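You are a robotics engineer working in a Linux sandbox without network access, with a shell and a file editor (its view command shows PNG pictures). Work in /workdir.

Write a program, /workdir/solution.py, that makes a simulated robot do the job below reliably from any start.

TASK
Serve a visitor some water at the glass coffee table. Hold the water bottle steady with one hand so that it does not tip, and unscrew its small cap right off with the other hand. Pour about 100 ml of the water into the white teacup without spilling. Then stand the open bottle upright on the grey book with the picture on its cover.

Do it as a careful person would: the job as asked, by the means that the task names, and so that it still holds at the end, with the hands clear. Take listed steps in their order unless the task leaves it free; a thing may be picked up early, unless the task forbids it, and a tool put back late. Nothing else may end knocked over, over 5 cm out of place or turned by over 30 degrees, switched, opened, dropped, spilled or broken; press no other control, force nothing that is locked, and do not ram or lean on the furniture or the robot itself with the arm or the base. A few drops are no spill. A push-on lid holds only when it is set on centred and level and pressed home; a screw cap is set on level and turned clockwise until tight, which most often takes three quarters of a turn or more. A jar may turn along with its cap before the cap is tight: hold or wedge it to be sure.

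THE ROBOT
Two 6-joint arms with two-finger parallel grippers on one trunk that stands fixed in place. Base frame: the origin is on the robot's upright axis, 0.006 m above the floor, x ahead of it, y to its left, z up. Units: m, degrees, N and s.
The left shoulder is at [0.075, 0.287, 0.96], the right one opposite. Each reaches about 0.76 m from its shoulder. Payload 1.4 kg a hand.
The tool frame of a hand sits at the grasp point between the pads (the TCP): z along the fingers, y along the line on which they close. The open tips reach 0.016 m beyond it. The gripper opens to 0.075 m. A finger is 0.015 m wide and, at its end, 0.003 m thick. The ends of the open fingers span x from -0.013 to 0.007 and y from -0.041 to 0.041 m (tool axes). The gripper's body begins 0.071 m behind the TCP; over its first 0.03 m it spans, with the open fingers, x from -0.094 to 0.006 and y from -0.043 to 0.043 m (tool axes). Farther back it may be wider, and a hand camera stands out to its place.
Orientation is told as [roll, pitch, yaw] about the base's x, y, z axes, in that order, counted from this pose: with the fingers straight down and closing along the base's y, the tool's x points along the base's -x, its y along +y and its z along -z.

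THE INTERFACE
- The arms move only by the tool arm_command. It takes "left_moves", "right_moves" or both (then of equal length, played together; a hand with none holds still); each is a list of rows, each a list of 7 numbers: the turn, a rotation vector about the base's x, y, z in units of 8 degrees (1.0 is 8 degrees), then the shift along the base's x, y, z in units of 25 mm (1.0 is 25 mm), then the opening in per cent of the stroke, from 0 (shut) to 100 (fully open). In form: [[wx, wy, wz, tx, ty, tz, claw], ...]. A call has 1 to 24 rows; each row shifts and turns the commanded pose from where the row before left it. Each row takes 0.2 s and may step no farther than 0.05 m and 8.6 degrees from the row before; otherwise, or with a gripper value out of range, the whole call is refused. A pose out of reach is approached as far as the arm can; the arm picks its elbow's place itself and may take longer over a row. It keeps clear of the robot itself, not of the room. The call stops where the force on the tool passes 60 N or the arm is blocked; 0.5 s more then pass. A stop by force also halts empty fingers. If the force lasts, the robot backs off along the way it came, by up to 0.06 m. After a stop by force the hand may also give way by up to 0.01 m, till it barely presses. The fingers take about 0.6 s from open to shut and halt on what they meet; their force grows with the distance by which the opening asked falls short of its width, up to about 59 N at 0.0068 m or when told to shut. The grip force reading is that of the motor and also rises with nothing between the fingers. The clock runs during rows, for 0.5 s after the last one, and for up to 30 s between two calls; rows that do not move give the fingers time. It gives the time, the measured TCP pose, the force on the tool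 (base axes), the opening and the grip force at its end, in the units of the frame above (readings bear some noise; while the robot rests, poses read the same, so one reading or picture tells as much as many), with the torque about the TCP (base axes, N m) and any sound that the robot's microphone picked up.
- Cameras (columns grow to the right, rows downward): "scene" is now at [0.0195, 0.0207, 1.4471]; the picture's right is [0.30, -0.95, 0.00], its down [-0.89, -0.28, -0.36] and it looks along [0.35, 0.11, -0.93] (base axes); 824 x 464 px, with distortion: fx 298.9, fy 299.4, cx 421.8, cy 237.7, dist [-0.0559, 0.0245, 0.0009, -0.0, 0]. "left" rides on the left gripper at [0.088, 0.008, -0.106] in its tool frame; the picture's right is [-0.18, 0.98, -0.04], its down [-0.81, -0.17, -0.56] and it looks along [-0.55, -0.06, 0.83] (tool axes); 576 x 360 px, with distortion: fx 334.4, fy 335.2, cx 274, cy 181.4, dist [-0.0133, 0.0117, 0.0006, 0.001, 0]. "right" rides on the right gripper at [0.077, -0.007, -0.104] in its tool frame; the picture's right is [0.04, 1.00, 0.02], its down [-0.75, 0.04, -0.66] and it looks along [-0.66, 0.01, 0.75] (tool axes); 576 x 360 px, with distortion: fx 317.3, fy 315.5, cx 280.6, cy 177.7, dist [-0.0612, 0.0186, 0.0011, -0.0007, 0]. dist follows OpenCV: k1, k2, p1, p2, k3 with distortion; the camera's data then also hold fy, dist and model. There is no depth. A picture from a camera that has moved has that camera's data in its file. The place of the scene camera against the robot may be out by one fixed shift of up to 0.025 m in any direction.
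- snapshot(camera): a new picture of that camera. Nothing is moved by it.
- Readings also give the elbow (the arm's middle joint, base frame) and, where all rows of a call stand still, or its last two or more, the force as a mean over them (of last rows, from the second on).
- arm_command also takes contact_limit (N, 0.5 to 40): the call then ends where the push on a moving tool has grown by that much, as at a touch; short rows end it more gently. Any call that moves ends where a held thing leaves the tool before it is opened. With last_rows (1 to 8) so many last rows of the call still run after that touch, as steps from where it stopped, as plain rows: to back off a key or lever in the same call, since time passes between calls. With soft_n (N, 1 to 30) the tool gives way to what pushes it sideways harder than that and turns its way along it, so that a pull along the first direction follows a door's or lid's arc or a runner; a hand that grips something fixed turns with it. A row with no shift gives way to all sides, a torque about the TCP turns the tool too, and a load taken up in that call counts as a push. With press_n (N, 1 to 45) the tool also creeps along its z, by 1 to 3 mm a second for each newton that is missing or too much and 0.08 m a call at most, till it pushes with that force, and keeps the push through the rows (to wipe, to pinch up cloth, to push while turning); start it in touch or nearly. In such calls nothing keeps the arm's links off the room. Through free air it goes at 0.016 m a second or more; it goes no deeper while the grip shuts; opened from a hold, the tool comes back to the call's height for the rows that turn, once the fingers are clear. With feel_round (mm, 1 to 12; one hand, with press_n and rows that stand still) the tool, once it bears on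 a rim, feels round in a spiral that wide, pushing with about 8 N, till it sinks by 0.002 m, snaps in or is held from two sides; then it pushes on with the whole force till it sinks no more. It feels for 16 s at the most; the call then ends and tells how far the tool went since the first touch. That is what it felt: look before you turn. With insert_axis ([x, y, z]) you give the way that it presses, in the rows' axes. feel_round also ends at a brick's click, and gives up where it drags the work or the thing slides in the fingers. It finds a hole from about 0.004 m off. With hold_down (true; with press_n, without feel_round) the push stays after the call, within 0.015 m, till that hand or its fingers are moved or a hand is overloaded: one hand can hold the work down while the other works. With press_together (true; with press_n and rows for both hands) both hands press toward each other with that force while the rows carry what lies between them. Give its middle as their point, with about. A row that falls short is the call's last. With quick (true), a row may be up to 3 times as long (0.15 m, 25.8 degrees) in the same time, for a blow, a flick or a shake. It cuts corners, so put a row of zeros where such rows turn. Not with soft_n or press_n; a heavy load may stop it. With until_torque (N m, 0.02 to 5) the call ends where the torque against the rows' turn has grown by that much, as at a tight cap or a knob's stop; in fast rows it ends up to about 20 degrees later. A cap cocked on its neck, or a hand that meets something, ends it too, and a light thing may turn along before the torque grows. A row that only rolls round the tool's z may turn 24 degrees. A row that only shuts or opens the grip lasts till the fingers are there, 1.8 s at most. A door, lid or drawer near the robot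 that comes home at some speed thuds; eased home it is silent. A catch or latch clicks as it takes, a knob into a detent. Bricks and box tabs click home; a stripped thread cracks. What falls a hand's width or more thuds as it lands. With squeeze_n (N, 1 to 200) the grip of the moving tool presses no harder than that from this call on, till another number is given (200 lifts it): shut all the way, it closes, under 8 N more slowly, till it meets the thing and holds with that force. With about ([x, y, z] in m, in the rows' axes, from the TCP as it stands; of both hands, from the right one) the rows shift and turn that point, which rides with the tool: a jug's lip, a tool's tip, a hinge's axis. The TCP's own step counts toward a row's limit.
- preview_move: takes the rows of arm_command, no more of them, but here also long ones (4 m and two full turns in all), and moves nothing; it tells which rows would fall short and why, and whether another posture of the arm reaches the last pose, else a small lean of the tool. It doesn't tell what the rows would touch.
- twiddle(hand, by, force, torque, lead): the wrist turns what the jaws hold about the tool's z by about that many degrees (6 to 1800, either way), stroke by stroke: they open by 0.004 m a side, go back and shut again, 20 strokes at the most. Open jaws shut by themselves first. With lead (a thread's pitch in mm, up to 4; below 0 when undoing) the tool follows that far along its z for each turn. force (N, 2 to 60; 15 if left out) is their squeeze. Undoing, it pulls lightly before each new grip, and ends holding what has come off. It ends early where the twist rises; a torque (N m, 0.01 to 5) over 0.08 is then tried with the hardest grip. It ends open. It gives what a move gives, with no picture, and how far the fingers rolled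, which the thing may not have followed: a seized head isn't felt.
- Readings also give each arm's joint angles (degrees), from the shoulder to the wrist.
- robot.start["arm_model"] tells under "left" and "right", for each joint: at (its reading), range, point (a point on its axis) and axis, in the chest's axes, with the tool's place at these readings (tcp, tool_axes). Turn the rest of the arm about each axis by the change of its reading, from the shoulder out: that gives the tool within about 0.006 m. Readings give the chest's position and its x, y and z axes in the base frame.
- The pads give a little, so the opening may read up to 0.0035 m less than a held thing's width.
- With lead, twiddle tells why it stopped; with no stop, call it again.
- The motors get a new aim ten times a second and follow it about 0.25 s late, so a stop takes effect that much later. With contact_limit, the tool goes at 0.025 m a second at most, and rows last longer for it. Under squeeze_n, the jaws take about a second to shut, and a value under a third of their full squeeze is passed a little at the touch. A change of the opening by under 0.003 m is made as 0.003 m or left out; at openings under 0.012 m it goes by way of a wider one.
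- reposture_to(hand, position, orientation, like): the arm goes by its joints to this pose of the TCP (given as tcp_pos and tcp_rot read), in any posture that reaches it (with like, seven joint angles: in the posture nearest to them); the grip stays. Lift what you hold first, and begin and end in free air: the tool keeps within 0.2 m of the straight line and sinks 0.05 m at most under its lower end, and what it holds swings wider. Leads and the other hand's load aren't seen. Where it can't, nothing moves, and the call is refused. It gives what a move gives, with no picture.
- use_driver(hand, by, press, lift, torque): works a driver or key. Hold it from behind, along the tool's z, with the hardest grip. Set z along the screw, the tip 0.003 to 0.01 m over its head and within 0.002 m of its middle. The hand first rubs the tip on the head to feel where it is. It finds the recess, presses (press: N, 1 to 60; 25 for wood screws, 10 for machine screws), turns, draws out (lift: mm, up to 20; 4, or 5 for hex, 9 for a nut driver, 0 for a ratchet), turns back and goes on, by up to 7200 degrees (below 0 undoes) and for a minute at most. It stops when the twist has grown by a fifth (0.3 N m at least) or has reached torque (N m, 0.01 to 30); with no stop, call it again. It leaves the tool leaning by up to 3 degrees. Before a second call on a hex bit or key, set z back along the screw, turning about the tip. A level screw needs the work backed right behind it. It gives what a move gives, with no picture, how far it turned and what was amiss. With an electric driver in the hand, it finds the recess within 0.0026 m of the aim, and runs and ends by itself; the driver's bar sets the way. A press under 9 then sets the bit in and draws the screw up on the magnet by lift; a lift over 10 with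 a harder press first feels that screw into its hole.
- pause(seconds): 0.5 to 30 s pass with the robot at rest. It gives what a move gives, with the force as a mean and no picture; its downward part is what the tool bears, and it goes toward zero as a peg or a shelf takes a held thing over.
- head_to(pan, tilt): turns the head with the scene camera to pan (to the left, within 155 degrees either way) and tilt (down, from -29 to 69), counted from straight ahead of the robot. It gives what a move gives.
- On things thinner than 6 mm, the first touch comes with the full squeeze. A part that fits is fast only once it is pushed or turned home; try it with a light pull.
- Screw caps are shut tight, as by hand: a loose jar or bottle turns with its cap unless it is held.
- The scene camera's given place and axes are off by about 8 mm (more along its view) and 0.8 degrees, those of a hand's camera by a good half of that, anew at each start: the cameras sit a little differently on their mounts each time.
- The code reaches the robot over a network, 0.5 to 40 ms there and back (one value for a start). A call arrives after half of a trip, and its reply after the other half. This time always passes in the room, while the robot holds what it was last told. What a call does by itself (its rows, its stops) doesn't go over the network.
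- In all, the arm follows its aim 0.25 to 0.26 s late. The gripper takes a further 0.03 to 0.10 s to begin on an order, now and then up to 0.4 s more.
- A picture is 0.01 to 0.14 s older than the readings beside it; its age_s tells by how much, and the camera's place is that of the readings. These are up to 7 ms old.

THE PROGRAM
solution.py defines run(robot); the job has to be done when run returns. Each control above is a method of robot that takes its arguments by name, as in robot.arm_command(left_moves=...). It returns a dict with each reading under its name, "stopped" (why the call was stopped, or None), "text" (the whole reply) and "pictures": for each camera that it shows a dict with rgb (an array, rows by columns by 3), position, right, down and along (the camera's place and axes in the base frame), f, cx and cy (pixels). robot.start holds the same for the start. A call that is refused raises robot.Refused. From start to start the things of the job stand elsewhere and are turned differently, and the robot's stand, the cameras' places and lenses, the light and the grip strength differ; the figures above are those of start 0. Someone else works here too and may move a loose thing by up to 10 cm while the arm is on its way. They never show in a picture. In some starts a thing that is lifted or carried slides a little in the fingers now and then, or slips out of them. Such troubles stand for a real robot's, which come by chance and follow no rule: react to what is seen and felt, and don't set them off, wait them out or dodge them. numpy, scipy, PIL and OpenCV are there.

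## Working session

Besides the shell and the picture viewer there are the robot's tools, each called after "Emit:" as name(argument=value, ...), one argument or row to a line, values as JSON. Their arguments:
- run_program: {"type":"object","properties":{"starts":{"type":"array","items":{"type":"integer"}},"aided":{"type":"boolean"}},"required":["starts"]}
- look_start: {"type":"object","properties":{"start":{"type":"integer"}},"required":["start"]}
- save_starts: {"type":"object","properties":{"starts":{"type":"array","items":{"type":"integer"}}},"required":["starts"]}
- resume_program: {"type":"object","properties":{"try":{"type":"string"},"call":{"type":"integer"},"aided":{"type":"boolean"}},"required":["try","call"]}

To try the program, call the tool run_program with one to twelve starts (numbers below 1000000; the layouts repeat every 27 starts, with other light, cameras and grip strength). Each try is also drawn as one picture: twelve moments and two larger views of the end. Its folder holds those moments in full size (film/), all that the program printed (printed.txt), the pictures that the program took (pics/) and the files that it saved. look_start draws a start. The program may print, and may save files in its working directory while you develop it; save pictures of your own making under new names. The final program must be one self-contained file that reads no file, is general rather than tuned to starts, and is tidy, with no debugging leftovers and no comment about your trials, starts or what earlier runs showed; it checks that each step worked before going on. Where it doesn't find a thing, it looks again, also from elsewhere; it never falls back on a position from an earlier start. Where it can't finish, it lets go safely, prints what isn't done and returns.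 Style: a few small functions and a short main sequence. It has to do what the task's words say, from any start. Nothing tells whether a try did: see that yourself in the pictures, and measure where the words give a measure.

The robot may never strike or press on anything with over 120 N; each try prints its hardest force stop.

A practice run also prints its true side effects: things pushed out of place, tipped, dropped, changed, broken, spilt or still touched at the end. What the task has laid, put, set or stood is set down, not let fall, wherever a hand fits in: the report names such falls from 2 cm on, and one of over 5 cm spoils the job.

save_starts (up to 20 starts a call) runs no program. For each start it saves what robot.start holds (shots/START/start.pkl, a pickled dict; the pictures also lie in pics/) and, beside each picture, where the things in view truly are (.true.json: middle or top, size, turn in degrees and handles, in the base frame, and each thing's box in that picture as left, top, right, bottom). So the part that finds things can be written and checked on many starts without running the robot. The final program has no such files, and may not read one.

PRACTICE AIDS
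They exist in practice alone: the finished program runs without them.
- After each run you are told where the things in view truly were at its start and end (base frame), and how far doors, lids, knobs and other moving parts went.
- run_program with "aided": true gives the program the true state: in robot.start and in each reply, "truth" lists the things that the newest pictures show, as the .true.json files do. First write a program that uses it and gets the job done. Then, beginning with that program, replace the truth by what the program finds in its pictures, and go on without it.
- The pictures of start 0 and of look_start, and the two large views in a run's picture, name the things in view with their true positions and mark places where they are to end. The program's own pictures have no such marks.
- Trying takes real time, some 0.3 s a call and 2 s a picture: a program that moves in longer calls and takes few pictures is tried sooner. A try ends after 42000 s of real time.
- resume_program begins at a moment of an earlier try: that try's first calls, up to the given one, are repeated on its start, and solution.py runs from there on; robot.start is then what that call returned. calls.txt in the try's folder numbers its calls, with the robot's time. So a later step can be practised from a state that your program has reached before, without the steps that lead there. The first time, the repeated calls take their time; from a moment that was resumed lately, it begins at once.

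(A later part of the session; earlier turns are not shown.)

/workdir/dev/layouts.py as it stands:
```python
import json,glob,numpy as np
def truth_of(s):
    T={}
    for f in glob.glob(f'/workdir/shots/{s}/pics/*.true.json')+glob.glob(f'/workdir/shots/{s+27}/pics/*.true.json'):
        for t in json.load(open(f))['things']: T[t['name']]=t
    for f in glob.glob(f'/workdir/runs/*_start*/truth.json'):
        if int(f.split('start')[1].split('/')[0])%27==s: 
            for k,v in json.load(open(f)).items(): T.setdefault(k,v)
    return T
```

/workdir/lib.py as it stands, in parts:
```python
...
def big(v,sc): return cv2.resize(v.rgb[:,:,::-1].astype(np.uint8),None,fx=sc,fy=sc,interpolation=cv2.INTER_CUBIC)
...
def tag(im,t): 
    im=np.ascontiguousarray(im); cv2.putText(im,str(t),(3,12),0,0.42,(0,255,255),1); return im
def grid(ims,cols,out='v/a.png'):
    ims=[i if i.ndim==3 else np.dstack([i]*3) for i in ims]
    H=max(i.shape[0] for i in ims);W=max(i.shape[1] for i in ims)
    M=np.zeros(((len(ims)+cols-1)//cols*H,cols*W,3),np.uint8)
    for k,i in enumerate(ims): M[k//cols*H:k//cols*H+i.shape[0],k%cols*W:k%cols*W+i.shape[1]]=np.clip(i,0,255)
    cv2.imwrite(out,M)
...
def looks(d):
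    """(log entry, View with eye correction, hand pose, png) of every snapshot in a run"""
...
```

```bash
cd /workdir && cat src/e_job.py
```

```text
# ---------------------------------------------------------------- handling the bottle

BOTTLE_CLAW = 73  # per cent; fingers that shut no farther than this cannot buckle the thin bottle
CAP_CLAW = 70
SERVING = 100  # ml


def yaw_of(pose):
    """Yaw of a hand whose jaws are level."""
    return np.degrees(np.arctan2(-pose[X, Y], pose[Y, Y]))


def feasible(plan, what):
    note("plan", what, plan[1], plan[0])
    if plan[1] < -0.25:
        raise Trouble(f"there is no way to {what}")
    return plan[0]


class Handling(Layout):
    """Looking round, and taking, carrying and standing the bottle."""

    def __init__(self, robot):
        super().__init__()
        self.robot = robot
        self.arms = left, right = Arm(robot, "left", 1), Arm(robot, "right", -1)
        left.other, right.other = right, left
        self.scene_error = np.zeros(3)
        self.beside = None  # the arm whose fingers are round the bottle's body
        self.marks = None  # the print on the label, as the holder's camera first saw it
        self.poured = 0

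    def scene(self):
        return View(self.robot.snapshot(camera="scene")["pictures"]["scene"], shift(self.scene_error))

    def notice(self, view):
        """Take over the places of the books and the cup where the picture shows them clearly."""
        book, scale, fit = find_book(view, self.table)
        note("book", fit, place(book))
        if fit > 0.62:
            self.book = up(BOOKS_HEIGHT * (scale - 1)) @ book
            self.lower_book = np.linalg.inv(self.book) @ find_lower_book(view, self.book)
        rim = find_cup(view, place(self.table @ up(CUP_HEIGHT)), 0.53)
        if rim is not None and over(self.table, TABLE_HALF, place(rim)) > -0.04:
            self.cup = view.at_height(view.pixels(place(rim)), self.table[Z, 3] + CUP_HEIGHT) - [0, 0, CUP_HEIGHT]

    def survey(self):
        """Find the things with the scene camera, and with the hands' cameras those that are hidden from it."""
        self.park_both()
        self.robot.head_to(pan=-10, tilt=68)
        view = self.scene()
        if self.cap is None:
            self.bottle = find_shut_bottle(view, TABLE_HEIGHT if self.table is None else self.table[Z, 3])
        else:
            self.bottle = find_open_bottle(view, vec(*self.bottle[:2], self.table[Z, 3]))
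        if self.table is None:
            self.table = find_table(view, self.bottle)[0]
        self.notice(view)
        spots = place(self.table @ shift([[u, v, 0] for u in (-0.33, 0, 0.33) for v in (-0.12, 0.12)]))
        for spot in spots[np.argsort(spots[:, X])]:
            if self.book is None or self.cup is None:
                self.look_over(self.arms[int(spot[Y] < 0)], spot)
        if self.book is None or self.cup is None:
            raise Trouble("the cup or the book is not in sight")

    def look_over(self, arm, spot):
        angles, score = self.plan_view(arm, spot)
        if score > 0:
            self.travel(arm, viewing(spot, *angles))
            self.notice(arm.look())
            self.park(arm)

    def travel(self, arm, pose):
        if abs(pose - arm.goal).max() > 1e-6:
            arm.follow(self.plan_way(arm, pose), 0.1 if arm is self.holder else 0.17)

    def park(self, arm):
        if arm is not self.holder:
            arm.claw = 100
            self.travel(arm, links(arm.side, PARK)[2])

    def park_both(self):
        for arm in self.arms:
            self.park(arm)

    def sight(self, arm, yaw, reach):
        """Correct the standing bottle's place by the hand's camera; gives the lean that it seems to have there."""
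        frame = find_label(arm.look(), standing(*self.bottle, yaw), reach)
        self.bottle = place(up(-LABEL_MIDDLE) @ frame @ up(LABEL_MIDDLE))
        return Rotation.from_matrix((turn(Z, -yaw) @ frame)[:3, :3]).as_rotvec(degrees=True)

    def approach(self, arm, yaw):
        """Bring the open fingers round the standing bottle, steering by the hand's camera."""
        self.park(arm.other)
        self.travel(arm, standing(*self.bottle, yaw) @ HOVER)
        top = [0, 0, 0.205 if self.cap is None else NECK_RING]
        self.bottle = find_top(arm.look(), self.bottle + top) - top
        self.notice(self.scene())
        if self.access(arm, standing(*self.bottle[:2], self.table[Z, 3], yaw)) < -0.35:
            raise Trouble("something is in the way")
        arm.line(standing(*self.bottle, yaw) @ FACING)
        self.beside, leans = arm, [np.zeros(3)]
        for pose, reach in [(BESIDE, 0.03), (between(BESIDE, GRIP)[12], 0.012), (GRIP, 0.012)]:
            leans.append(self.sight(arm, yaw, reach))
            roll, pitch, _ = np.mean(leans, 0)
            lean = up(LABEL_MIDDLE) @ turn(X, roll) @ turn(Y, pitch) @ up(-LABEL_MIDDLE)
            arm.line(standing(*self.bottle, yaw) @ lean @ pose)
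            arm.settle()

    def take(self, arm, yaw):
        self.approach(arm, yaw)
        if not 0.055 < arm.fingers(BOTTLE_CLAW) < 0.066 or arm.reading("grasp_force") < 5:
            raise Trouble("the hand has missed the bottle")
        across = arm.pose[:3, Y]
        self.bottle -= across * (across @ (self.bottle + place(GRIP - arm.pose)))
        self.holder, self.hold = arm, np.linalg.inv(standing(*self.bottle, yaw)) @ arm.pose
        self.marks = label_marks(arm.look(), standing(*self.bottle, yaw))
        note("held", self.bottle, place(self.hold), arm.reading("finger_gap"), arm.reading("grasp_force"))
        self.align_scene()

    def align_scene(self):
        """Shift what the scene camera has seen so that it agrees with the hand that has just taken the bottle."""
        error = vec(0, 0, self.bottle[Z] - self.table[Z, 3])
        if self.cap is None:
            view = self.scene()
            seen = [view.at_height(view.pixels(spot), self.table[Z, 3] + CAP_MIDDLE) for spot in blue_spots(view)]
            errors = self.bottle + [0, 0, CAP_MIDDLE] - np.reshape(seen, (-1, 3))
            error = next((one for one in errors if length(one) < 0.045), error)
        note("scene error", error)
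        self.scene_error += error
        self.table, self.book, self.cup = shift(error) @ self.table, shift(error) @ self.book, self.cup + error

    def check_hold(self):
        """Look whether the bottle has slid or swung in the hand, and allow for it."""
        arm = self.holder
        view, before = arm.look(), arm.pose @ np.linalg.inv(self.hold)
        frame, fit = max(locate(view, view.red, self.marks, before, 0.003, (2, 4)),
                         locate(view, view.red, self.marks, before, (0.012, 0.003, 0.03), (2, 25)), key=lambda one: one[1])
        turned, slid = map(length, steps(np.array([before, frame]) @ self.hold))
        note("hold", round(fit, 2), turned.round(1), (slid * 1000).round(1))
        if fit > 0.3 and (turned > 4 or slid > 0.004):
            self.hold = np.linalg.inv(frame) @ arm.pose
            note("slipped", place(self.hold), np.degrees(np.arcsin(-self.hold[Z, Z])))
        if fit < 0.3 or length(place(self.hold - GRIP)) > 0.02:
            raise Trouble("the bottle has slipped in the hand")

    def lift(self):
        if not self.holder.load:
            self.holder.line(self.holder.goal, weight=4.2 - 0.01 * self.poured)
            self.holder.line(up(0.04) @ self.holder.goal, 0.04)
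        if self.beside:
            self.check_hold()

    def set_down(self, frame):
        arm = self.holder
        self.travel(arm, up(0.05) @ frame @ self.hold)
        for _ in range(3):
            self.check_hold()
            arm.line(up(0.025) @ frame @ self.hold)
            arm.settle()
            arm.lower(0.07)
            self.check_hold()
            stands = arm.pose @ np.linalg.inv(self.hold)
            self.bottle = place(stands)
            note("set down", self.bottle, self.bottle - place(frame), np.degrees(np.arccos(stands[Z, Z])))
            if stands[Z, Z] > np.cos(np.radians(7)):
                return self.let_go()
            self.lift()
        raise Trouble("the bottle does not come to stand upright")

    def let_go(self):
        arm, yaw = self.beside, yaw_of(self.beside.goal)
        self.holder, self.hold, self.beside = None, GRIP, None
        arm.fingers(100)
        for pose in (BESIDE, FACING):
            arm.line(standing(*self.bottle, yaw) @ pose, 0.05)
        try:
            self.sight(arm, yaw, 0.03)
        finally:
            arm.line(standing(*self.bottle, yaw) @ HOVER)

    def pass_to(self, arm):
        """Get the bottle into this hand; if need be, the other one first stands it within its reach."""
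        if self.holder is arm:
            return
        if not self.holder and self.plan_grip(arm)[1] < min(0.4, self.plan_grip(arm.other)[1] - 0.2):
            self.take(arm.other, *feasible(self.plan_grip(arm.other), "take the bottle"))
        if self.holder:
            self.lift()
            x, y, yaw, _ = feasible(self.plan_handover(arm.other), "pass the bottle from hand to hand")
            self.set_down(standing(x, y, self.table[Z, 3], yaw))
            self.bottle += arm.other.offset
        self.take(arm, *feasible(self.plan_grip(arm), "take the bottle"))

    def reach_for_cap(self, arm, cap, pinch):
        """Bring the half open hand to just above the cap; gives the cap's place as its camera finds it."""
        self.travel(arm, shift(cap + [0, 0, 0.045]) @ pinch @ shift([0.015, 0, -0.015]))
        cap = find_top(arm.look(), cap)
        arm.claw = CAP_CLAW
        arm.line(shift(cap + [0, 0, 0.028]) @ pinch)
        return find_cap(arm.look(), cap)

    def pinch_cap(self, arm, cap, pinch, squeeze=30):
        """Steer the fingers round the cap and shut them; gives the cap's place."""
        for _ in range(4):
            arm.line(shift(cap) @ pinch, 0.05)
            arm.settle()
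            cap = find_cap(arm.look(), cap)
            if length(place(shift(cap) @ pinch - arm.pose)) < 0.004:
                break
        arm.line(shift(cap) @ pinch, 0.05)
        if not 0.026 < arm.fingers(0, squeeze) < 0.035:
            raise Trouble("the fingers have missed the cap")
        return cap

    def leave_cap(self, arm):
        if arm is self.holder:
            self.holder, self.hold = None, GRIP
        arm.fingers(CAP_CLAW)
        arm.line(up(0.06) @ arm.goal)
        self.park(arm)

    def carry_by_cap(self, spot):
        """Move the shut bottle when no hand can get at its side."""
        arm = max(self.arms, key=lambda one: self.plan_carrying(one, spot)[1])
        pitch, yaw, last_yaw = feasible(self.plan_carrying(arm, spot), "reach the bottle")
        self.park(arm.other)
        cap = self.reach_for_cap(arm, self.bottle + [0, 0, CAP_MIDDLE], pointing(yaw, pitch))
        cap = self.pinch_cap(arm, cap, pointing(yaw, pitch))
        self.holder, self.hold = arm, up(cap[Z] - self.table[Z, 3]) @ pointing(0, pitch)
        self.lift()
        self.travel(arm, up(0.035) @ standing(*spot, last_yaw) @ self.hold)
        arm.lower(0.09)
        self.bottle = place(arm.pose @ np.linalg.inv(self.hold))
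        self.leave_cap(arm)

    def put_down(self):
        """Stand the bottle on the nearest free spot, however it now hangs in the hand."""
        arm = self.holder
        if arm.load and arm.reading("grasp_force") > 5 and arm.reading("finger_gap") > 0.02:
            x, y, yaw = self.plan_rest(arm)[0]
            above = standing(x, y, self.table[Z, 3] + 0.07, yaw) @ self.hold
            if length(place(above - arm.goal)[:2]) > 0.02:
                arm.line(up(0.03) @ arm.goal)
                self.travel(arm, above)
            arm.lower(0.15)
        self.bottle[:2], arm.goal, arm.load = place(arm.pose)[:2], arm.pose, 0
        if not self.beside:
            self.leave_cap(arm)


# ---------------------------------------------------------------- the job

class Job(Handling):
    cap_in_hand, setbacks = False, 0

    def merit(self, arm):
        """How well an arm is placed for holding the bottle while it is opened, and for all that follows."""
        (x, y, _, yaw, _), uncapping = self.plan_uncapping(arm, arm)
        cap_rest = self.plan_cap_rest(arm.other, standing(x, y, self.table[Z, 3], yaw) @ GRIP)[1]
        return (min(self.plan_pour(arm)[1], uncapping + 0.3, cap_rest + 0.3, 0.8)
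                + 0.2 * (self.plan_book(arm)[1] > 0.5))

    def fetch(self, holder):
        """Stand the bottle where one hand can hold it and the other one reaches its cap."""
        easy = 0.4 + 0.1 * self.setbacks
        mover = max(holder, holder.other, key=lambda arm: min(self.plan_grip(arm)[1], easy))
        (yaw,), score = self.plan_grip(mover)
        if score < easy:
            x, y, *_ = feasible(self.plan_uncapping(holder, holder), "reach the bottle with both hands")
            return self.carry_by_cap(vec(x, y, self.table[Z, 3]))
        self.take(mover, yaw)
        self.lift()
        x, y, yaw, *_ = feasible(self.plan_uncapping(holder, mover), "reach the bottle with both hands")
        self.set_down(standing(x, y, self.table[Z, 3], yaw))

    def cap_is_free(self, arm):
        """Pull lightly: a free cap comes along and leaves the holding hand behind."""
        start, apart = arm.goal, (arm.pose - self.holder.pose)[Z, 3]
        for pull, least in [(0.016, 0.003), (0.03, 0.012)]:
            arm.line(up(pull) @ start)
            note("pull", (arm.pose - self.holder.pose)[Z, 3] - apart, self.holder.reading("finger_gap"))
            if (arm.pose - self.holder.pose)[Z, 3] - apart < least:
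                arm.line(start)
                return False
        return arm.reading("finger_gap") > 0.02

    def unscrew(self):
        holder, arm = self.holder, self.holder.other
        yaws = feasible(self.plan_uncapping(holder, None, [yaw_of(holder.goal)] * 2), "reach the cap")[4] + STROKE
        pinches, top = turn(Z, yaws) @ PINCH, self.bottle + [0, 0, CAP_MIDDLE]
        cap = self.reach_for_cap(arm, top + holder.offset, pinches[0])
        holder.offset, arm.offset = cap - top, top - cap
        for stroke in range(12):
            cap = self.pinch_cap(arm, cap, pinches[0], 30 if stroke < 5 else 50)
            arm.follow(shift(cap) @ pinches, 0.15)
            note("stroke", arm.reading("finger_gap"), arm.reading("torque"), place(arm.pose - arm.goal))
            self.cap_in_hand = self.cap_is_free(arm)
            if self.cap_in_hand:
                return arm.line(up(0.03) @ arm.goal)
            arm.fingers(CAP_CLAW)
            arm.follow(shift(cap) @ pinches[::-1], 0.17)
        raise Trouble("the cap does not come off")

    def lay_cap_down(self):
        arm = self.holder.other
        x, y, yaw, lean = feasible(self.plan_cap_rest(arm, self.holder.goal), "lay the cap down")
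        pose = standing(x, y, self.table[Z, 3] + self.holder.offset[Z] + 0.0065, yaw) @ turn(Y, lean) @ PINCH
        self.travel(arm, up(0.08) @ pose)
        arm.line(up(0.028) @ pose)
        arm.lower(0.08)
        note("cap down", place(arm.pose - pose))
        self.cap, self.cap_in_hand = vec(x, y, self.table[Z, 3]), False
        self.leave_cap(arm)

    def open_bottle(self):
        if self.cap is not None:
            return
        self.survey()
        holder = max(self.arms, key=self.merit)
        if self.plan_uncapping(holder)[1] < min(0.6 + 0.1 * self.setbacks, self.plan_uncapping(holder, holder)[1] - 0.1):
            self.fetch(holder)
        self.take(holder, feasible(self.plan_uncapping(holder), "reach the bottle with both hands")[3])
        self.unscrew()
        self.lay_cap_down()

    def bring_to_cup(self):
        """Hold the bottle ready over the cup, with the other hand watching; gives heading, spin and the rim it sees."""
        arm, watcher = self.holder, self.holder.other
        for _ in range(3):
            heading, spin, *angles = feasible(self.plan_pour(arm), "pour into the cup")
            top = self.cup + [0, 0, CUP_HEIGHT]
            self.lift()
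            self.travel(arm, pouring(self.cup, heading, spin, FIRST_TILT) @ self.hold)
            self.check_hold()
            self.travel(watcher, viewing(top, *angles))
            rim = find_cup(watcher.look(), top, 0.16, (9, 9))
            if rim is None:
                break
            moved = (place(rim) - top - arm.offset / 2) * [1, 1, 0]
            note("cup moved", moved)
            if length(moved) < 0.04:
                return heading, spin, find_rim(watcher.look(), rim, 0.004, (2, 2))[0]
            self.cup += moved
            self.park(watcher)
        raise Trouble("the cup is not where it was")

    def take_aim(self, view, rim, reach):
        """Correct the cup's place by where the watching hand sees the bottle's neck over the rim; gives the miss."""
        frame = rim @ shift(-self.cup - [0, 0, CUP_HEIGHT]) @ self.holder.pose @ np.linalg.inv(self.hold)
        found, fit = find_neck(view, frame, reach)
        meant, seen = place(np.array([frame, found]) @ up(NECK_RING))
        miss = view.at_height(view.pixels(seen), meant[Z]) - meant
        rim_fit = find_rim(view, rim, 0.003)[1]
        note("aim", round(fit, 2), round(rim_fit, 2), (miss * 1000).round())
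        if fit < 0.3 or rim_fit < 0.45:
            raise Trouble("the bottle's neck is not over the cup")
        self.cup -= 0.6 * miss
        return length(miss)

    def fill_cup(self, tip, rim, tilt):
        """Tilt the bottle on bit by bit, keeping the stream thin, until the cup will hold enough; gives the last tilt."""
        tip(tilt)
        for _ in range(150):
            view = self.holder.other.look()
            flow = max(0, water_in(view, rim) - self.poured)
            self.poured += flow
            note("tilt", tilt, self.poured)
            if self.poured + 0.7 * min(flow, 20) > SERVING - 2:
                return tilt
            if self.take_aim(view, rim, 0.05 if tilt < 62 else 0.02) < 0.012:
                tilt += 1 if self.poured < 8 else 0.4 if flow < 4 else -0.5 if flow > 14 else 0
            if tilt > LAST_TILT:
                break
            tip(tilt)
        raise Trouble("no more water comes")

    def pour(self):
        def tip(degrees, speed=0.06):
            self.holder.line(pouring(self.cup, heading, spin, degrees) @ self.hold, speed)

        if self.poured > SERVING - 8:
            return
        if not self.holder:
            self.survey()
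            self.pass_to(max(self.arms, key=lambda arm: self.plan_pour(arm)[1] + 0.3 * (self.plan_book(arm)[1] > 0.5)))
        self.notice(self.scene())
        heading, spin, rim = self.bring_to_cup()
        tilt, watcher = DRY_TILT, self.holder.other
        try:
            for _ in range(4):
                tilt = self.fill_cup(tip, rim, tilt) - 2
                tip(DRY_TILT, 0.1)
                self.robot.pause(seconds=3)
                self.poured = water_in(watcher.look(), rim)
                note("calm", self.poured)
                if self.poured > SERVING - 8:
                    break
            else:
                raise Trouble("the cup does not fill")
        finally:
            tip(DRY_TILT, 0.1)
            tip(FIRST_TILT, 0.1)
        self.park(watcher)

    def stand_on_book(self):
        if not self.holder:
            self.survey()
        arm = max(self.arms, key=lambda one: min(self.plan_book(one)[1], 0.55) + 0.01 * (one is self.holder))
        self.pass_to(arm)
        self.lift()
        self.notice(self.scene())
        along, across, yaw = feasible(self.plan_book(arm), "reach the book")
        frame = standing(*place(self.book @ shift([along, across, 0])), yaw)
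        self.travel(arm, up(0.05) @ frame @ self.hold)
        view = self.scene()
        note("book still", match(view, view.red, edges, cover, place(self.book), 0.012, 0.006, 0.2, [yaw_of(self.book)], (0.93, 1, 1.07))[2])
        self.set_down(frame)
        self.park(arm)

    def check_end(self):
        view = self.scene()
        self.notice(view)
        if over(self.book, BOOK_HALF, find_open_bottle(view, self.bottle)) < 0.025:
            raise Trouble("the bottle does not stand well on the book")

    def free_other_hand(self):
        for arm in self.arms:
            if arm is not self.holder and self.cap_in_hand:
                self.lay_cap_down()
            elif arm is not self.holder and arm.claw < 100 and arm is not self.beside:
                self.leave_cap(arm)
            elif arm is not self.beside:
                self.park(arm)

    def clear_away(self):
        """Put down what the hands hold, and take both arms out of the way."""
        self.setbacks += 1
        actions = [self.free_other_hand] + [self.put_down] * bool(self.holder) + [self.let_go] * bool(self.beside)
        for action in actions + [self.park_both]:
            try:
                action()
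            except (Trouble, self.robot.Refused) as trouble:
                print("Trouble while clearing away:", trouble)


def run(robot):
    job = Job(robot)
    to_do = {"opening the bottle": job.open_bottle, "pouring the water": job.pour,
             "standing the bottle on the book": job.stand_on_book, "checking that it stands there": job.check_end}
    while to_do and job.setbacks < 8:
        name, step = next(iter(to_do.items()))
        try:
            step()
            del to_do[name]
        except (Trouble, robot.Refused) as trouble:
            print(f"Trouble while {name}: {trouble}")
            note("TROUBLE", name, str(trouble))
            job.clear_away()
    print(f"The cup holds about {job.poured:.0f} ml.", "Not done: " + ", ".join(to_do) if to_do else "All done.")
```

```bash
cd /workdir && cat dev/aid.py build.sh dev/sub.py dev/show.py dev/near.py dev/slip.py lib.py; ls runs | tail -20
```

```text
import pickle as _pk, sys as _sys, time as _time
np.set_printoptions(precision=4, suppress=True, linewidth=200)
_LOG = []; _NOTES = open("notes.txt", "w")
def note(*a):
    print(len(_LOG), *[round(float(x), 4) if isinstance(x, (float, np.floating)) else np.round(x, 4) if isinstance(x, (list, tuple)) else x for x in a], file=_NOTES, flush=True)
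_run = run
class _Proxy:
    def __init__(s, r): s._r = r; s.start = r.start; s.Refused = r.Refused
    def __getattr__(s, n):
        def call(**kw):
            f = _sys._getframe(1); st = []; me = f.f_locals.get("self"); loc = {}
            while f and f.f_code.co_name != "run":
                st.append(f.f_code.co_name)
                loc.update({k: np.array(v) for k, v in f.f_locals.items() if k in ("tilt", "heading", "spin", "foot", "cap")})
                job = f.f_locals.get("self"); f = f.f_back
            r = getattr(s._r, n)(**kw)
            e = dict(call=n, stack=st, loc=loc, reply={k: v for k, v in r.items() if k != "pictures"}, kw={k: v for k, v in kw.items()}, cpu=_time.process_time())
            if isinstance(me, Arm): e.update(arm=me.name, goal=me.goal, aim=me.aim, pose=me.pose, eye=getattr(me, "eye", None), other=me.other and me.other.pose, load=me.load)
            if isinstance(job, Layout): e.update(world={k: None if getattr(job, k, None) is None else np.array(getattr(job, k)) for k in ("table", "book", "bottle", "cup", "scene_error")})
            _LOG.append(e)
            if r.get("stopped") or any(w in r.get("text", "") for w in ("leant", "sound", "reach")):
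                note("!!", r.get("stopped"), [l for l in r["text"].split("\n") if not l.startswith(("left_", "right_", "chest", "head", "clock")) and "allow a turn" not in l].__repr__())
            return r
        return call
def run(robot):
    try: _run(_Proxy(robot))
    finally: _pk.dump(_LOG, open("log.pkl", "wb"))
#!/bin/sh
# dev build: parts + logging (+ extra files given)
cd /workdir; cat src/*.py dev/aid.py "$@" > solution.py; python -c "import ast;ast.parse(open('solution.py').read())"
def sub(f,*pairs):
    f='/workdir/src/'+{'a':'a_geom','b':'b_arm','c':'c_see','d':'d_plan','e':'e_job'}[f]+'.py'
    s=open(f).read()
    for a,b in zip(pairs[::2],pairs[1::2]):
        if isinstance(a,tuple):
            i=s.index(a[0]); j=s.index(a[1],i+1) if a[1] else len(s); s=s[:i]+b+s[j:]
        else:
            assert a in s,(f,a); s=s.replace(a,b)
    open(f,'w').write(s)
exec(open('/workdir/lib.py').read())
L=pickle.load(open(sys.argv[1]+'/log.pkl','rb')); a,b=(int(sys.argv[2]),int(sys.argv[3])) if len(sys.argv)>2 else (1,len(L))
for i in range(a,min(b,len(L))+1):
    e=L[i-1]; T={t['name']:t for t in e['reply'].get('truth',[])}; o=f"{i} {'/'.join(e['stack'][:3][::-1])} t{e['reply'].get('clock','')}"
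    if 'arm' in e and e['call']=='arm_command':
        n=e['arm']; sd=1 if n=='left' else -1; r=e['reply']; p=shift(r[n+'_tcp_pos']); p[:3,:3]=Rotation.from_euler('xyz',r[n+'_tcp_rot'],degrees=True).as_matrix()*[-1,1,-1]
        o+=f" {n[0]} err{(place(p-e['goal'])*1000).round(0).astype(int)} dq{(joints(sd,p)-joints(sd,e['goal'])).round(1)} gap{r[n+'_finger_gap']}"
    if 'water bottle' in T: t=T['water bottle']; o+=f" B{t['centre']} t{t['tilt']} y{t['yaw']:.0f}"
    if 'lid' in T and 'unscrew' in e['stack']: o+=f" L{T['lid']['centre'][2]} y{T['lid']['yaw']:.0f}"
    print(o.replace('  ',' '))
exec(open('/workdir/lib.py').read())
N='elb f1 f2 f3 J4 J5m J6a J6b cam stalk bl bl bu bu fm fm tip tip'.split()
L=pickle.load(open(sys.argv[1]+'/log.pkl','rb'))
for i in map(int,sys.argv[2:]):
    r=L[i-1]['reply']; a,b=read_pose(r,'left'),read_pose(r,'right'); qa,qb=joints(1,a),joints(-1,b); A,B=balls(1,qa),balls(-1,qb)
    d=length(A[:,None]-B)-BALLS[:,4,None]-BALLS[:,4]
    print(i,qa.round(),qb.round(),yaw_of(a).round(),yaw_of(b).round(),[(N[k//18],N[k%18],round(d.flat[k]*1e3)) for k in np.argsort(d.ravel())[:7]],r['left_contact_force'],r['right_contact_force'],r['left_torque'],r['right_torque'])
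exec(open('/workdir/lib.py').read())
for d in sys.argv[1:]:
    L=pickle.load(open(d+'/log.pkl','rb')); h=None; o=[]; last=None; t0=None; air=0; prev=None
    for i,e in enumerate(L):
        r=e['reply']; T={t['name']:t for t in r.get('truth',[])}
        if e['call']!='arm_command' or 'water bottle' not in T: continue
        if e['load']>0.1:
            p=read_pose(r,e['arm']); f=p@np.linalg.inv(GRIP); t=T['water bottle']
            cur=np.r_[place(np.linalg.inv(f@up(.1065))@shift(t['centre']))*1e3,t['tilt']-np.degrees(np.arccos(f[2,2]))]
            if last is None: o.append(f"|lift@{r['clock']:.0f}"); h=e['arm']
            elif length(cur[:3]-last[:3])>6 or abs(cur[3]-last[3])>4: o.append(f"{i+1}@{prev:.0f}-{r['clock']:.0f}:t{t['tilt']}{(cur-last).round().astype(int).tolist()}".replace(' ',''))
            last=cur; prev=r['clock']
        elif last is not None and e['arm']==h: o.append(f"down@{prev:.0f}"); last=None
    print(d[5:],' '.join(o))
import json,glob,sys,os,pickle,time
for _f in sorted(glob.glob('/workdir/src/*.py')): exec(compile(open(_f).read(),_f,'exec'))
exec(open('/workdir/dev/layouts.py').read())
np.set_printoptions(precision=4, suppress=True, linewidth=170)
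def load(png):
    c=json.load(open(png[:-4]+'.json'));c['rgb']=cv2.imread(png)[:,:,::-1].copy();return c
def draw(im,v,P,sc,col=(0,255,0),r=1):
    for u in v.pixels(np.asarray(P,float).reshape(-1,3)):
        if np.all(np.abs(u)<5000): cv2.circle(im,tuple(((u+.5)*sc-.5).round().astype(int)),r,col,-1)
def big(v,sc): return cv2.resize(v.rgb[:,:,::-1].astype(np.uint8),None,fx=sc,fy=sc,interpolation=cv2.INTER_CUBIC)
def crop(im,uv,sc,w,h=None):
    h=h or w; return cv2.getRectSubPix(im,(w,h),tuple(float(round(x)) for x in (np.asarray(uv)+.5)*sc))
def tag(im,t): 
    im=np.ascontiguousarray(im); cv2.putText(im,str(t),(3,12),0,0.42,(0,255,255),1); return im
def grid(ims,cols,out='v/a.png'):
    ims=[i if i.ndim==3 else np.dstack([i]*3) for i in ims]
    H=max(i.shape[0] for i in ims);W=max(i.shape[1] for i in ims)
    M=np.zeros(((len(ims)+cols-1)//cols*H,cols*W,3),np.uint8)
    for k,i in enumerate(ims): M[k//cols*H:k//cols*H+i.shape[0],k%cols*W:k%cols*W+i.shape[1]]=np.clip(i,0,255)
    cv2.imwrite(out,M)
def surveys():
    for d in sorted(glob.glob('runs/01[34]_*'),key=lambda d:int(d.split('start')[1])):
        s=int(d.split('start')[1]); yield s,d,truth_of(s%27)
def cupfoot(t): return np.array([t['centre'][0]-0.013*np.cos(np.radians(t['yaw'])),t['centre'][1]-0.013*np.sin(np.radians(t['yaw'])),t['foot_top_z'][0]])
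def looks(d):
    """(log entry, View with eye correction, hand pose, png) of every snapshot in a run"""
    L=pickle.load(open(d+'/log.pkl','rb')); pics=[p for p in sorted(glob.glob(d+'/pics/*.png')) if not os.path.basename(p).startswith('000')]
    snaps=[(i+1,e) for i,e in enumerate(L) if e['call']=='snapshot']; out=[]
    for (i,e),p in zip(snaps,pics):
        c=load(p); e['i']=i; e['png']=p; e['T']={t['name']:t for t in e['reply'].get('truth',[])}
        if e['kw']['camera']=='scene': e['view']=View(c,shift(e['world']['scene_error']) if 'world' in e and e['world']['scene_error'] is not None else np.eye(4))
        else:
            e['gap']=([x['reply'][e['kw']['camera']+'_finger_gap'] for x in L[:i] if 'left_finger_gap' in x['reply']] or [0.075])[-1]
            later=[x for x in L[i:] if x.get('arm')==e['kw']['camera'] and x.get('eye') is not None]
            eye=later[0]['eye'] if later else e['eye']
            e['view']=View(c,shift(e['pose'][:3,:3]@eye[0])) if eye is not None else View(c)
        out.append(e)
    return out
def read_pose(r,n):
    p=shift(r[n+'_tcp_pos']); p[:3,:3]=Rotation.from_euler('xyz',r[n+'_tcp_rot'],degrees=True).as_matrix()*[-1,1,-1]; return p
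def dataset(pat='runs/0[12][0-9]_*'):
    """scene pictures and survey hand views with the true things; (name, view, truth, stack)"""
    for d in sorted(glob.glob(pat)):
        s=int(d.split('start')[1]); T0=truth_of(s%27)
        if d[5:8] in ('013','014'):
            for p in sorted(glob.glob(d+'/pics/*.png'))[5:]: yield p,View(load(p)),T0,['survey']
        elif os.path.exists(d+'/log.pkl') and int(d[5:8])>=17:
            for e in looks(d):
                if e['kw']['camera']=='scene' or 'survey' in e['stack']: yield e['png'],e['view'],{**T0,**e['T']},e['stack']
def watch(d):
    return [e for e in looks(d) if 'pour' in e['stack'] and e['kw']['camera']!='scene' and e['gap']>0.07 and not {'take','survey','let_go'}&set(e['stack'])]
021_start4
021_start7
021_start9
022_start16
022_start3
022_start30
023_start3
023_start30
024_start1
024_start12
024_start16
024_start3
024_start4
024_start9
025_start0
025_start17
025_start2
025_start21
025_start5
025_start9
```

```bash
cd /workdir && cat runs/025_start17/notes.txt | cut -c1-170 | tail -70; cat runs/025_start17/printed.txt | tail -20
```

```text
12 rim fit 0.22 [ 0.2931 -0.3533  0.5385]
12 rim fit 0.28 [-0.0804  0.011   0.5026]
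14 label fit 0.62 [-9.7  1.8  0.1] [-1.9  2.8]
16 label fit 0.68 [-2.3  0.8  1.3] [-1.   1.3]
18 label fit 0.66 [ 1.9 -0.5  0.7] [-1.  -0.5]
21 held [ 0.4907 -0.1253  0.4178] [0.0006 0.     0.0731] 0.0567 18.6
22 scene error [0.0043 0.0035 0.0078]
25 hold 0.75 [0.1] [0.3]
25 plan reach the bottle with both hands 0.6184 [  0.4143  -0.0449  92.011   91.8855 -52.7152]
28 hold 0.74 [0.2] [0.2]
40 hold 0.73 [0.3] [0.9]
40 set down [ 0.4221 -0.0401  0.4165] [ 0.0078  0.0048 -0.0013] 1.5479
44 label fit 0.68 [-3.7  2.5 -6.8] [0.6 6.2]
45 plan reach the bottle with both hands 0.5951 [  0.4198  -0.0439 170.6951  90.9089 -48.1082]
48 book 0.8499 [0.3524 0.1775 0.4828]
48 rim fit 0.34 [ 0.2941 -0.4712  0.4598]
48 rim fit 0.34 [ 0.4518 -0.0446  0.4483]
48 rim fit 0.24 [ 0.2992 -0.35    0.5462]
50 label fit 0.67 [ 3.5  0.5 -4.9] [0.5 2. ]
53 label fit 0.75 [4.9 0.1 0.5] [1.3 1.7]
55 label fit 0.72 [ 1.6 -1.1  0.7] [1.9 0.6]
58 held [ 0.421  -0.0407  0.4127] [0.0001 0.     0.0728] 0.057 21.0
59 scene error [ 0.0045  0.0037 -0.0051]
59 plan reach the cap 0.6238 [  0.421   -0.0407 134.3477  90.9089 -47.1179]
64 cap fit 0.923 [ 0.4154 -0.0604  0.6296] [-0.0013 -0.006  -0.0061]
66 cap fit 0.9046 [ 0.4134 -0.0638  0.6259] [-0.0024 -0.0085 -0.0068]
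68 cap fit 0.9052 [ 0.4137 -0.0604  0.6277] [-0.001  -0.0045 -0.0038]
71 stroke 0.0308 [-0.3   0.13 -0.05] [ 0.0005 -0.0043 -0.0024]
72 pull 0.0013 0.0567
77 cap fit 0.895 [ 0.4102 -0.0668  0.6273] [-0.0014 -0.0055 -0.0043]
79 cap fit 0.9034 [ 0.4095 -0.0646  0.6297] [-0.001  -0.0036 -0.0035]
82 stroke 0.0308 [-0.18 -0.08 -0.11] [ 0.0056 -0.0014  0.0002]
83 pull 0.0017 0.0567
88 cap fit 0.9035 [ 0.4109 -0.064   0.6311] [-0.0004 -0.0012 -0.0017]
91 stroke 0.0308 [ 0.02  0.01 -0.04] [ 0.0048 -0.0014  0.0023]
92 pull 0.0101 0.0567
93 pull 0.0239 0.0567
94 plan lay the cap down 0.3781 [  0.5363   0.367  -14.7211 -12.0083]
106 cap down [ 0.0053 -0.0008  0.0021]
111 book 0.8549 [0.363  0.1812 0.4777]
111 rim fit 0.44 [-0.0896  0.0055  0.5448]
111 rim fit 0.38 [ 0.4969 -0.1677  0.5834]
111 rim fit 0.36 [-0.0858  0.0046  0.5834]
111 plan pour into the cup 1.0425 [ 86.6524 -27.1147 -71.3701  51.3178   0.3489  83.1109]
114 hold 0.7 [2.2] [0.8]
116 hold 0.68 [1.8] [0.7]
119 rim fit 0.9 [ 0.5699 -0.2661  0.5008]
119 cup moved [ 0.0007 -0.0134  0.    ]
122 water 0.007 182
122 tilt 58 0
122 aim 0.32 0.88 [ 23. -77.   0.]
124 water 0.006 190
124 tilt 58 0
124 aim 0.22 0.8 [-24.  37.   0.]
126 TROUBLE pouring the water the bottle's neck is not over the cup
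158 label fit 0.14 [-13.2 -10.8 -30.5] [-4.9  6.8]
163 open bottle 0.3645 [-0.036  0.046  0.   ]
163 TROUBLE pouring the water the open bottle is not in sight
165 open bottle 0.3431 [0.014 0.026 0.   ]
165 TROUBLE pouring the water the open bottle is not in sight
167 open bottle 0.3338 [ 0.002 -0.07   0.   ]
167 TROUBLE pouring the water the open bottle is not in sight
169 open bottle 0.3121 [-0.038  0.046  0.   ]
169 TROUBLE pouring the water the open bottle is not in sight
171 open bottle 0.3663 [0.014 0.024 0.   ]
171 TROUBLE pouring the water the open bottle is not in sight
173 open bottle 0.3215 [-0.042  0.044  0.   ]
173 TROUBLE pouring the water the open bottle is not in sight
175 open bottle 0.337 [ 0.002 -0.002  0.   ]
175 TROUBLE pouring the water the open bottle is not in sight
Trouble while pouring the water: the bottle's neck is not over the cup
Trouble while clearing away: the bottle does not stand where it should
Trouble while pouring the water: the open bottle is not in sight
Trouble while pouring the water: the open bottle is not in sight
Trouble while pouring the water: the open bottle is not in sight
Trouble while pouring the water: the open bottle is not in sight
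Trouble while pouring the water: the open bottle is not in sight
Trouble while pouring the water: the open bottle is not in sight
Trouble while pouring the water: the open bottle is not in sight
The cup holds about 0 ml. Not done: pouring the water, standing the bottle on the book, checking that it stands there
```

```bash
cd /workdir && python dev/show.py runs/025_start17 112 160 | cut -c1-200; cat t12.py
```

```text
112 line/follow/send t200.5 r err[-3 2 2] dq[ 0.2 0.2 0.1 -0.8 -0.9 0.3] gap0.0567 B[0.416, -0.042, 0.523] t3 y74
113 line/follow/send t202.7 r err[-8 0 -2] dq[ 0.1 0.3 0.3 0.7 -1.  0. ] gap0.0567 B[0.41, -0.044, 0.559] t3 y74
114 lift/check_hold/look t B[0.41, -0.044, 0.559] t3 y74
115 travel/follow/send t209.7 r err[-2 0 3] dq[-0. -0.7 0.8 -0. -0.  0.2] gap0.0567 B[0.565, -0.325, 0.608] t34 y36
116 bring_to_cup/check_hold/look t B[0.565, -0.325, 0.608] t34 y36
117 travel/follow/send t216.7 l err[165 485 182] dq[-51.8 -30.5 13.  9.1 -6.  40.2] gap0.0745 B[0.565, -0.325, 0.608] t34 y36
118 travel/follow/send t220.8 l err[ 1 -1 0] dq[-0.  0.2 -0.7 0.7 -0.2 0.2] gap0.0745 B[0.565, -0.325, 0.608] t34 y36
119 pour/bring_to_cup/look t B[0.565, -0.325, 0.608] t34 y36
120 pour/bring_to_cup/look t B[0.565, -0.325, 0.608] t34 y36
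121 line/follow/send t224.2 r err[-1 0 2] dq[-0.1 -0.6 0.7 -0. -0.1 0.4] gap0.0567 B[0.565, -0.353, 0.53] t55 y25
122 pour/fill_cup/look t B[0.565, -0.353, 0.53] t55 y25
123 line/follow/send t226.4 r err[-6 -1 -3] dq[-0.  0.1 0.7 -0.1 0.1 -0. ] gap0.0567 B[0.545, -0.306, 0.524] t55 y26
124 pour/fill_cup/look t B[0.545, -0.306, 0.524] t55 y26
125 line/follow/send t227.9 r err[-6 -1 -3] dq[-0.1 0.1 0.8 -0.1 0.1 -0.1] gap0.0567 B[0.545, -0.306, 0.524] t55 y26
126 line/follow/send t230.0 r err[-4 0 -3] dq[ 0.  0.2 0.6 -0.3 0.3 -0.3] gap0.0567 B[0.548, -0.279, 0.601] t34 y36
127 travel/follow/send t236.4 l err[ 449 -243 -184] dq[ 59.4 34.1 -11.2 -10.4  3.1 -44.8] gap0.0745 B[0.548, -0.279, 0.601] t34 y36
128 travel/follow/send t240.5 l err[2 0 1] dq[ 0.2 -0. -0.1 -0.2 0.  0.2] gap0.0745 B[0.548, -0.279, 0.601] t34 y36
129 line/follow/send t241.9 r err[ 0 -1 2] dq[-0.2 -0.4 0.5 -0.1 -0.1 -0.3] gap0.0567 B[0.552, -0.28, 0.603] t34 y36
130 line/follow/send t243.1 r err[-1 -1 2] dq[-0.2 -0.6 0.6 0.1 -0.1 -0.3] gap0.0567 B[0.551, -0.281, 0.599] t34 y36
131 line/follow/send t244.2 r err[-2 -1 2] dq[-0.2 -0.5 0.6 0.2 -0. -0.2] gap0.0567 B[0.55, -0.281, 0.595] t34 y36
132 line/follow/send t245.3 r err[-2 -1 1] dq[-0.2 -0.4 0.4 0.3 -0. -0.2] gap0.0567 B[0.551, -0.281, 0.59] t34 y36
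133 line/follow/send t246.5 r err[-2 -1 2] dq[-0.2 -0.6 0.7 0.2 -0.1 -0.2] gap0.0567 B[0.551, -0.281, 0.587] t34 y36
134 line/follow/send t247.6 r err[-2 -1 1] dq[-0.2 -0.4 0.6 -0.1 -0.1 -0.1] gap0.0567 B[0.551, -0.281, 0.582] t34 y36
135 line/follow/send t248.8 r err[-3 -1 2] dq[-0.2 -0.7 1. -0.  0. -0.1] gap0.0567 B[0.55, -0.281, 0.579] t34 y36
136 line/follow/send t249.9 r err[-2 -2 2] dq[-0.2 -0.5 0.7 0.1 -0.1 -0.1] gap0.0567 B[0.55, -0.281, 0.575] t34 y36
137 line/follow/send t251.0 r err[-2 -1 1] dq[-0.2 -0.4 0.6 0.2 -0. -0.2] gap0.0567 B[0.55, -0.281, 0.57] t34 y36
138 line/follow/send t252.2 r err[-1 -1 3] dq[-0.2 -0.7 0.8 0.1 -0.1 -0.1] gap0.0567 B[0.551, -0.281, 0.568] t34 y36
139 line/follow/send t253.3 r err[-2 -2 1] dq[-0.2 -0.5 0.7 0. -0.1 -0.1] gap0.0567 B[0.551, -0.281, 0.563] t34 y36
140 line/follow/send t254.5 r err[-3 -2 1] dq[-0.2 -0.6 0.8 0.1 -0. -0.2] gap0.0567 B[0.55, -0.281, 0.559] t34 y36
141 line/follow/send t255.6 r err[-2 -1 1] dq[-0.2 -0.5 0.8 -0. -0.1 -0.1] gap0.0567 B[0.55, -0.281, 0.554] t34 y36
142 line/follow/send t256.8 r err[-2 -1 1] dq[-0.2 -0.3 0.7 -0. -0.1 -0.1] gap0.0567 B[0.551, -0.281, 0.55] t34 y36
143 line/follow/send t257.9 r err[-1 -1 2] dq[-0.2 -0.4 0.5 0. -0. -0.1] gap0.0567 B[0.552, -0.281, 0.547] t34 y36
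144 line/follow/send t259.0 r err[-2 -2 1] dq[-0.2 -0.4 0.6 -0. -0.1 -0.2] gap0.0567 B[0.551, -0.281, 0.542] t34 y36
145 line/follow/send t260.2 r err[ 0 -1 3] dq[-0.2 -0.7 0.9 -0.1 -0. -0.1] gap0.0567 B[0.552, -0.281, 0.54] t34 y36
146 line/follow/send t261.3 r err[-3 -1 1] dq[-0.2 -0.6 1.1 -0.2 -0.1 -0.1] gap0.0567 B[0.55, -0.281, 0.534] t34 y36
147 line/follow/send t262.4 r err[-1 -1 3] dq[-0.2 -0.8 1. -0.2 -0. -0.1] gap0.0567 B[0.552, -0.282, 0.532] t34 y36
148 line/follow/send t263.6 r err[-2 -2 2] dq[-0.2 -0.7 1.1 -0.3 -0.1 -0.1] gap0.0567 B[0.551, -0.281, 0.527] t34 y36
149 line/follow/send t264.7 r err[-2 -2 2] dq[-0.2 -0.7 1.1 -0.4 -0.1 -0.1] gap0.0567 B[0.551, -0.282, 0.523] t34 y36
150 line/follow/send t265.9 r err[-2 -1 2] dq[-0.2 -0.7 1.3 -0.5 -0. -0.1] gap0.0567 B[0.55, -0.282, 0.519] t34 y36
151 line/follow/send t267.1 r err[ 1 -2 5] dq[-0.2 -1.  1.2 -0.6 -0. -0.1] gap0.0567 B[0.554, -0.282, 0.518] t34 y36
152 line/follow/send t268.3 r err[ 6 -2 9] dq[-0.2 -1.4 1.1 -0.7 -0.2 -0.1] gap0.0567 B[0.558, -0.282, 0.518] t34 y36
153 line/follow/send t269.4 r err[12 -2 12] dq[-0.1 -1.5 0.6 -0.9 -0.2 -0.1] gap0.0567 B[0.564, -0.282, 0.518] t34 y36
154 put_down/lower/send t270.7 r err[-1 -1 -1] dq[-0.1 -0.  0.5 -0.6 0.  0. ] gap0.0567 B[0.563, -0.282, 0.518] t34 y35
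155 let_go/fingers/send t272.3 r err[-4 0 -2] dq[ 0. -0.1 0.5 0.3 0.1 -0. ] gap0.0745 B[0.569, -0.261, 0.447] t90 y11
156 line/follow/send t276.4 r err[-1 -2 0] dq[-0.2 -0.5 0.7 -0.2 0.4 -0.1] gap0.0745 B[0.572, -0.261, 0.448] t90 y12
157 line/follow/send t278.8 r err[-6 2 -2] dq[-0.2 -0.1 1.2 -0.3 -0.3 -0.2] gap0.0745 B[0.572, -0.261, 0.448] t90 y12
158 let_go/sight/look t B[0.572, -0.261, 0.448] t90 y12
159 line/follow/send t281.7 r err[-3 -1 -3] dq[-0.4 0.6 -0.2 0.6 -0.4 -0.6] gap0.0745 B[0.572, -0.261, 0.448] t90 y12
160 travel/follow/send t287.0 r err[ 7 0 -5] dq[ 0.4 0.8 -0.5 0.8 -1.3 -1.3] gap0.0745 B[0.572, -0.261, 0.448] t90 y12
exec(open('lib.py').read())
N=[]
def note(*a): N.append(a)
ims=[]
for d in sys.argv[1:] or ['018_start5','020_start5','021_start3','024_start3','021_start7','024_start16','024_start4','024_start12']:
    W=watch('runs/'+d); rim=find_cup(W[0]['view'],W[0]['world']['cup']+[0,0,CUP_HEIGHT],0.15,(8,8)); rim=find_rim(W[0]['view'],rim,0.004,(2,2))[0]
    o=[]
    for e in W:
        V=water_in(e['view'],rim); o.append(f"{V:.0f}/{N[-1][1]*1e3:.0f}")
    print(d,*o); E=[];F=[]
    for e in W[1:-1]:
        v=e['view']; g=e['other']@np.linalg.inv(GRIP if d>'024' else up(.007)@GRIP); p,f=find_neck(v,g,0.045); t=e['T']['water bottle']; a=np.radians(t['tilt'])
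        neck=np.array(t['centre'])+(NECK_RING-0.1065)*np.r_[unit(g[:2,2])*np.sin(a),np.cos(a)]; cup=cupfoot(truth_of(int(d[9:])%27)['teacup'])+[0,0,CUP_HEIGHT]
        est=rim[:3,:3].T@(place(p@up(NECK_RING))-place(rim)); ray=unit(place(p@up(NECK_RING))-v.position); err=est-(neck-cup); bel=place(g@up(NECK_RING))-e['world']['cup']-[0,0,CUP_HEIGHT]-(neck-cup)
        E.append([err@ray,length(err-ray*(err@ray)),bel@ray,length(bel-ray*(bel@ray))]); F.append(f)
        if e is W[2] or e is W[-2]:
            im=big(v,4); draw(im,v,place(p@shift(np.r_[ring(.0157,NECK_RING,20),ring(.012,BOTTLE_HEIGHT,12)])),4); ims.append(tag(crop(im,v.pixels(place(p@up(0.205))),4,190),d))
    E=np.array(E)*1e3; print('    along ray',E[:,0].round(),'aside',E[:,1].round(),'| belief along',E[:,2].mean().round(),'aside',E[:,3].mean().round(),'fit',np.round([min(F),max(F)],2))
grid(ims,6)
```

```bash
cd /workdir && cat > t14.py <<'E'
exec(open('lib.py').read())
d=sys.argv[1]; idx=list(map(int,sys.argv[2:])); ims=[]
for e in looks(d):
    if e['i'] in idx:
        ims.append(tag(big(e['view'],1),f"{e['i']} {e['kw']['camera']} {e['stack'][1:3]}"))
grid(ims,3)
E
python t14.py runs/025_start17 111 116 119 120 122 124 158 163; ls runs/025_start17 runs/025_start17/film
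```

```text
runs/025_start17:
calls.txt
film
film.png
log.pkl
notes.txt
pics
printed.txt
solution.py

runs/025_start17/film:
00_0s.png
01_36s.png
02_51s.png
03_74s.png
04_98s.png
05_118s.png
06_154s.png
07_194s.png
08_236s.png
09_279s.png
10_293s.png
11_297s.png
```

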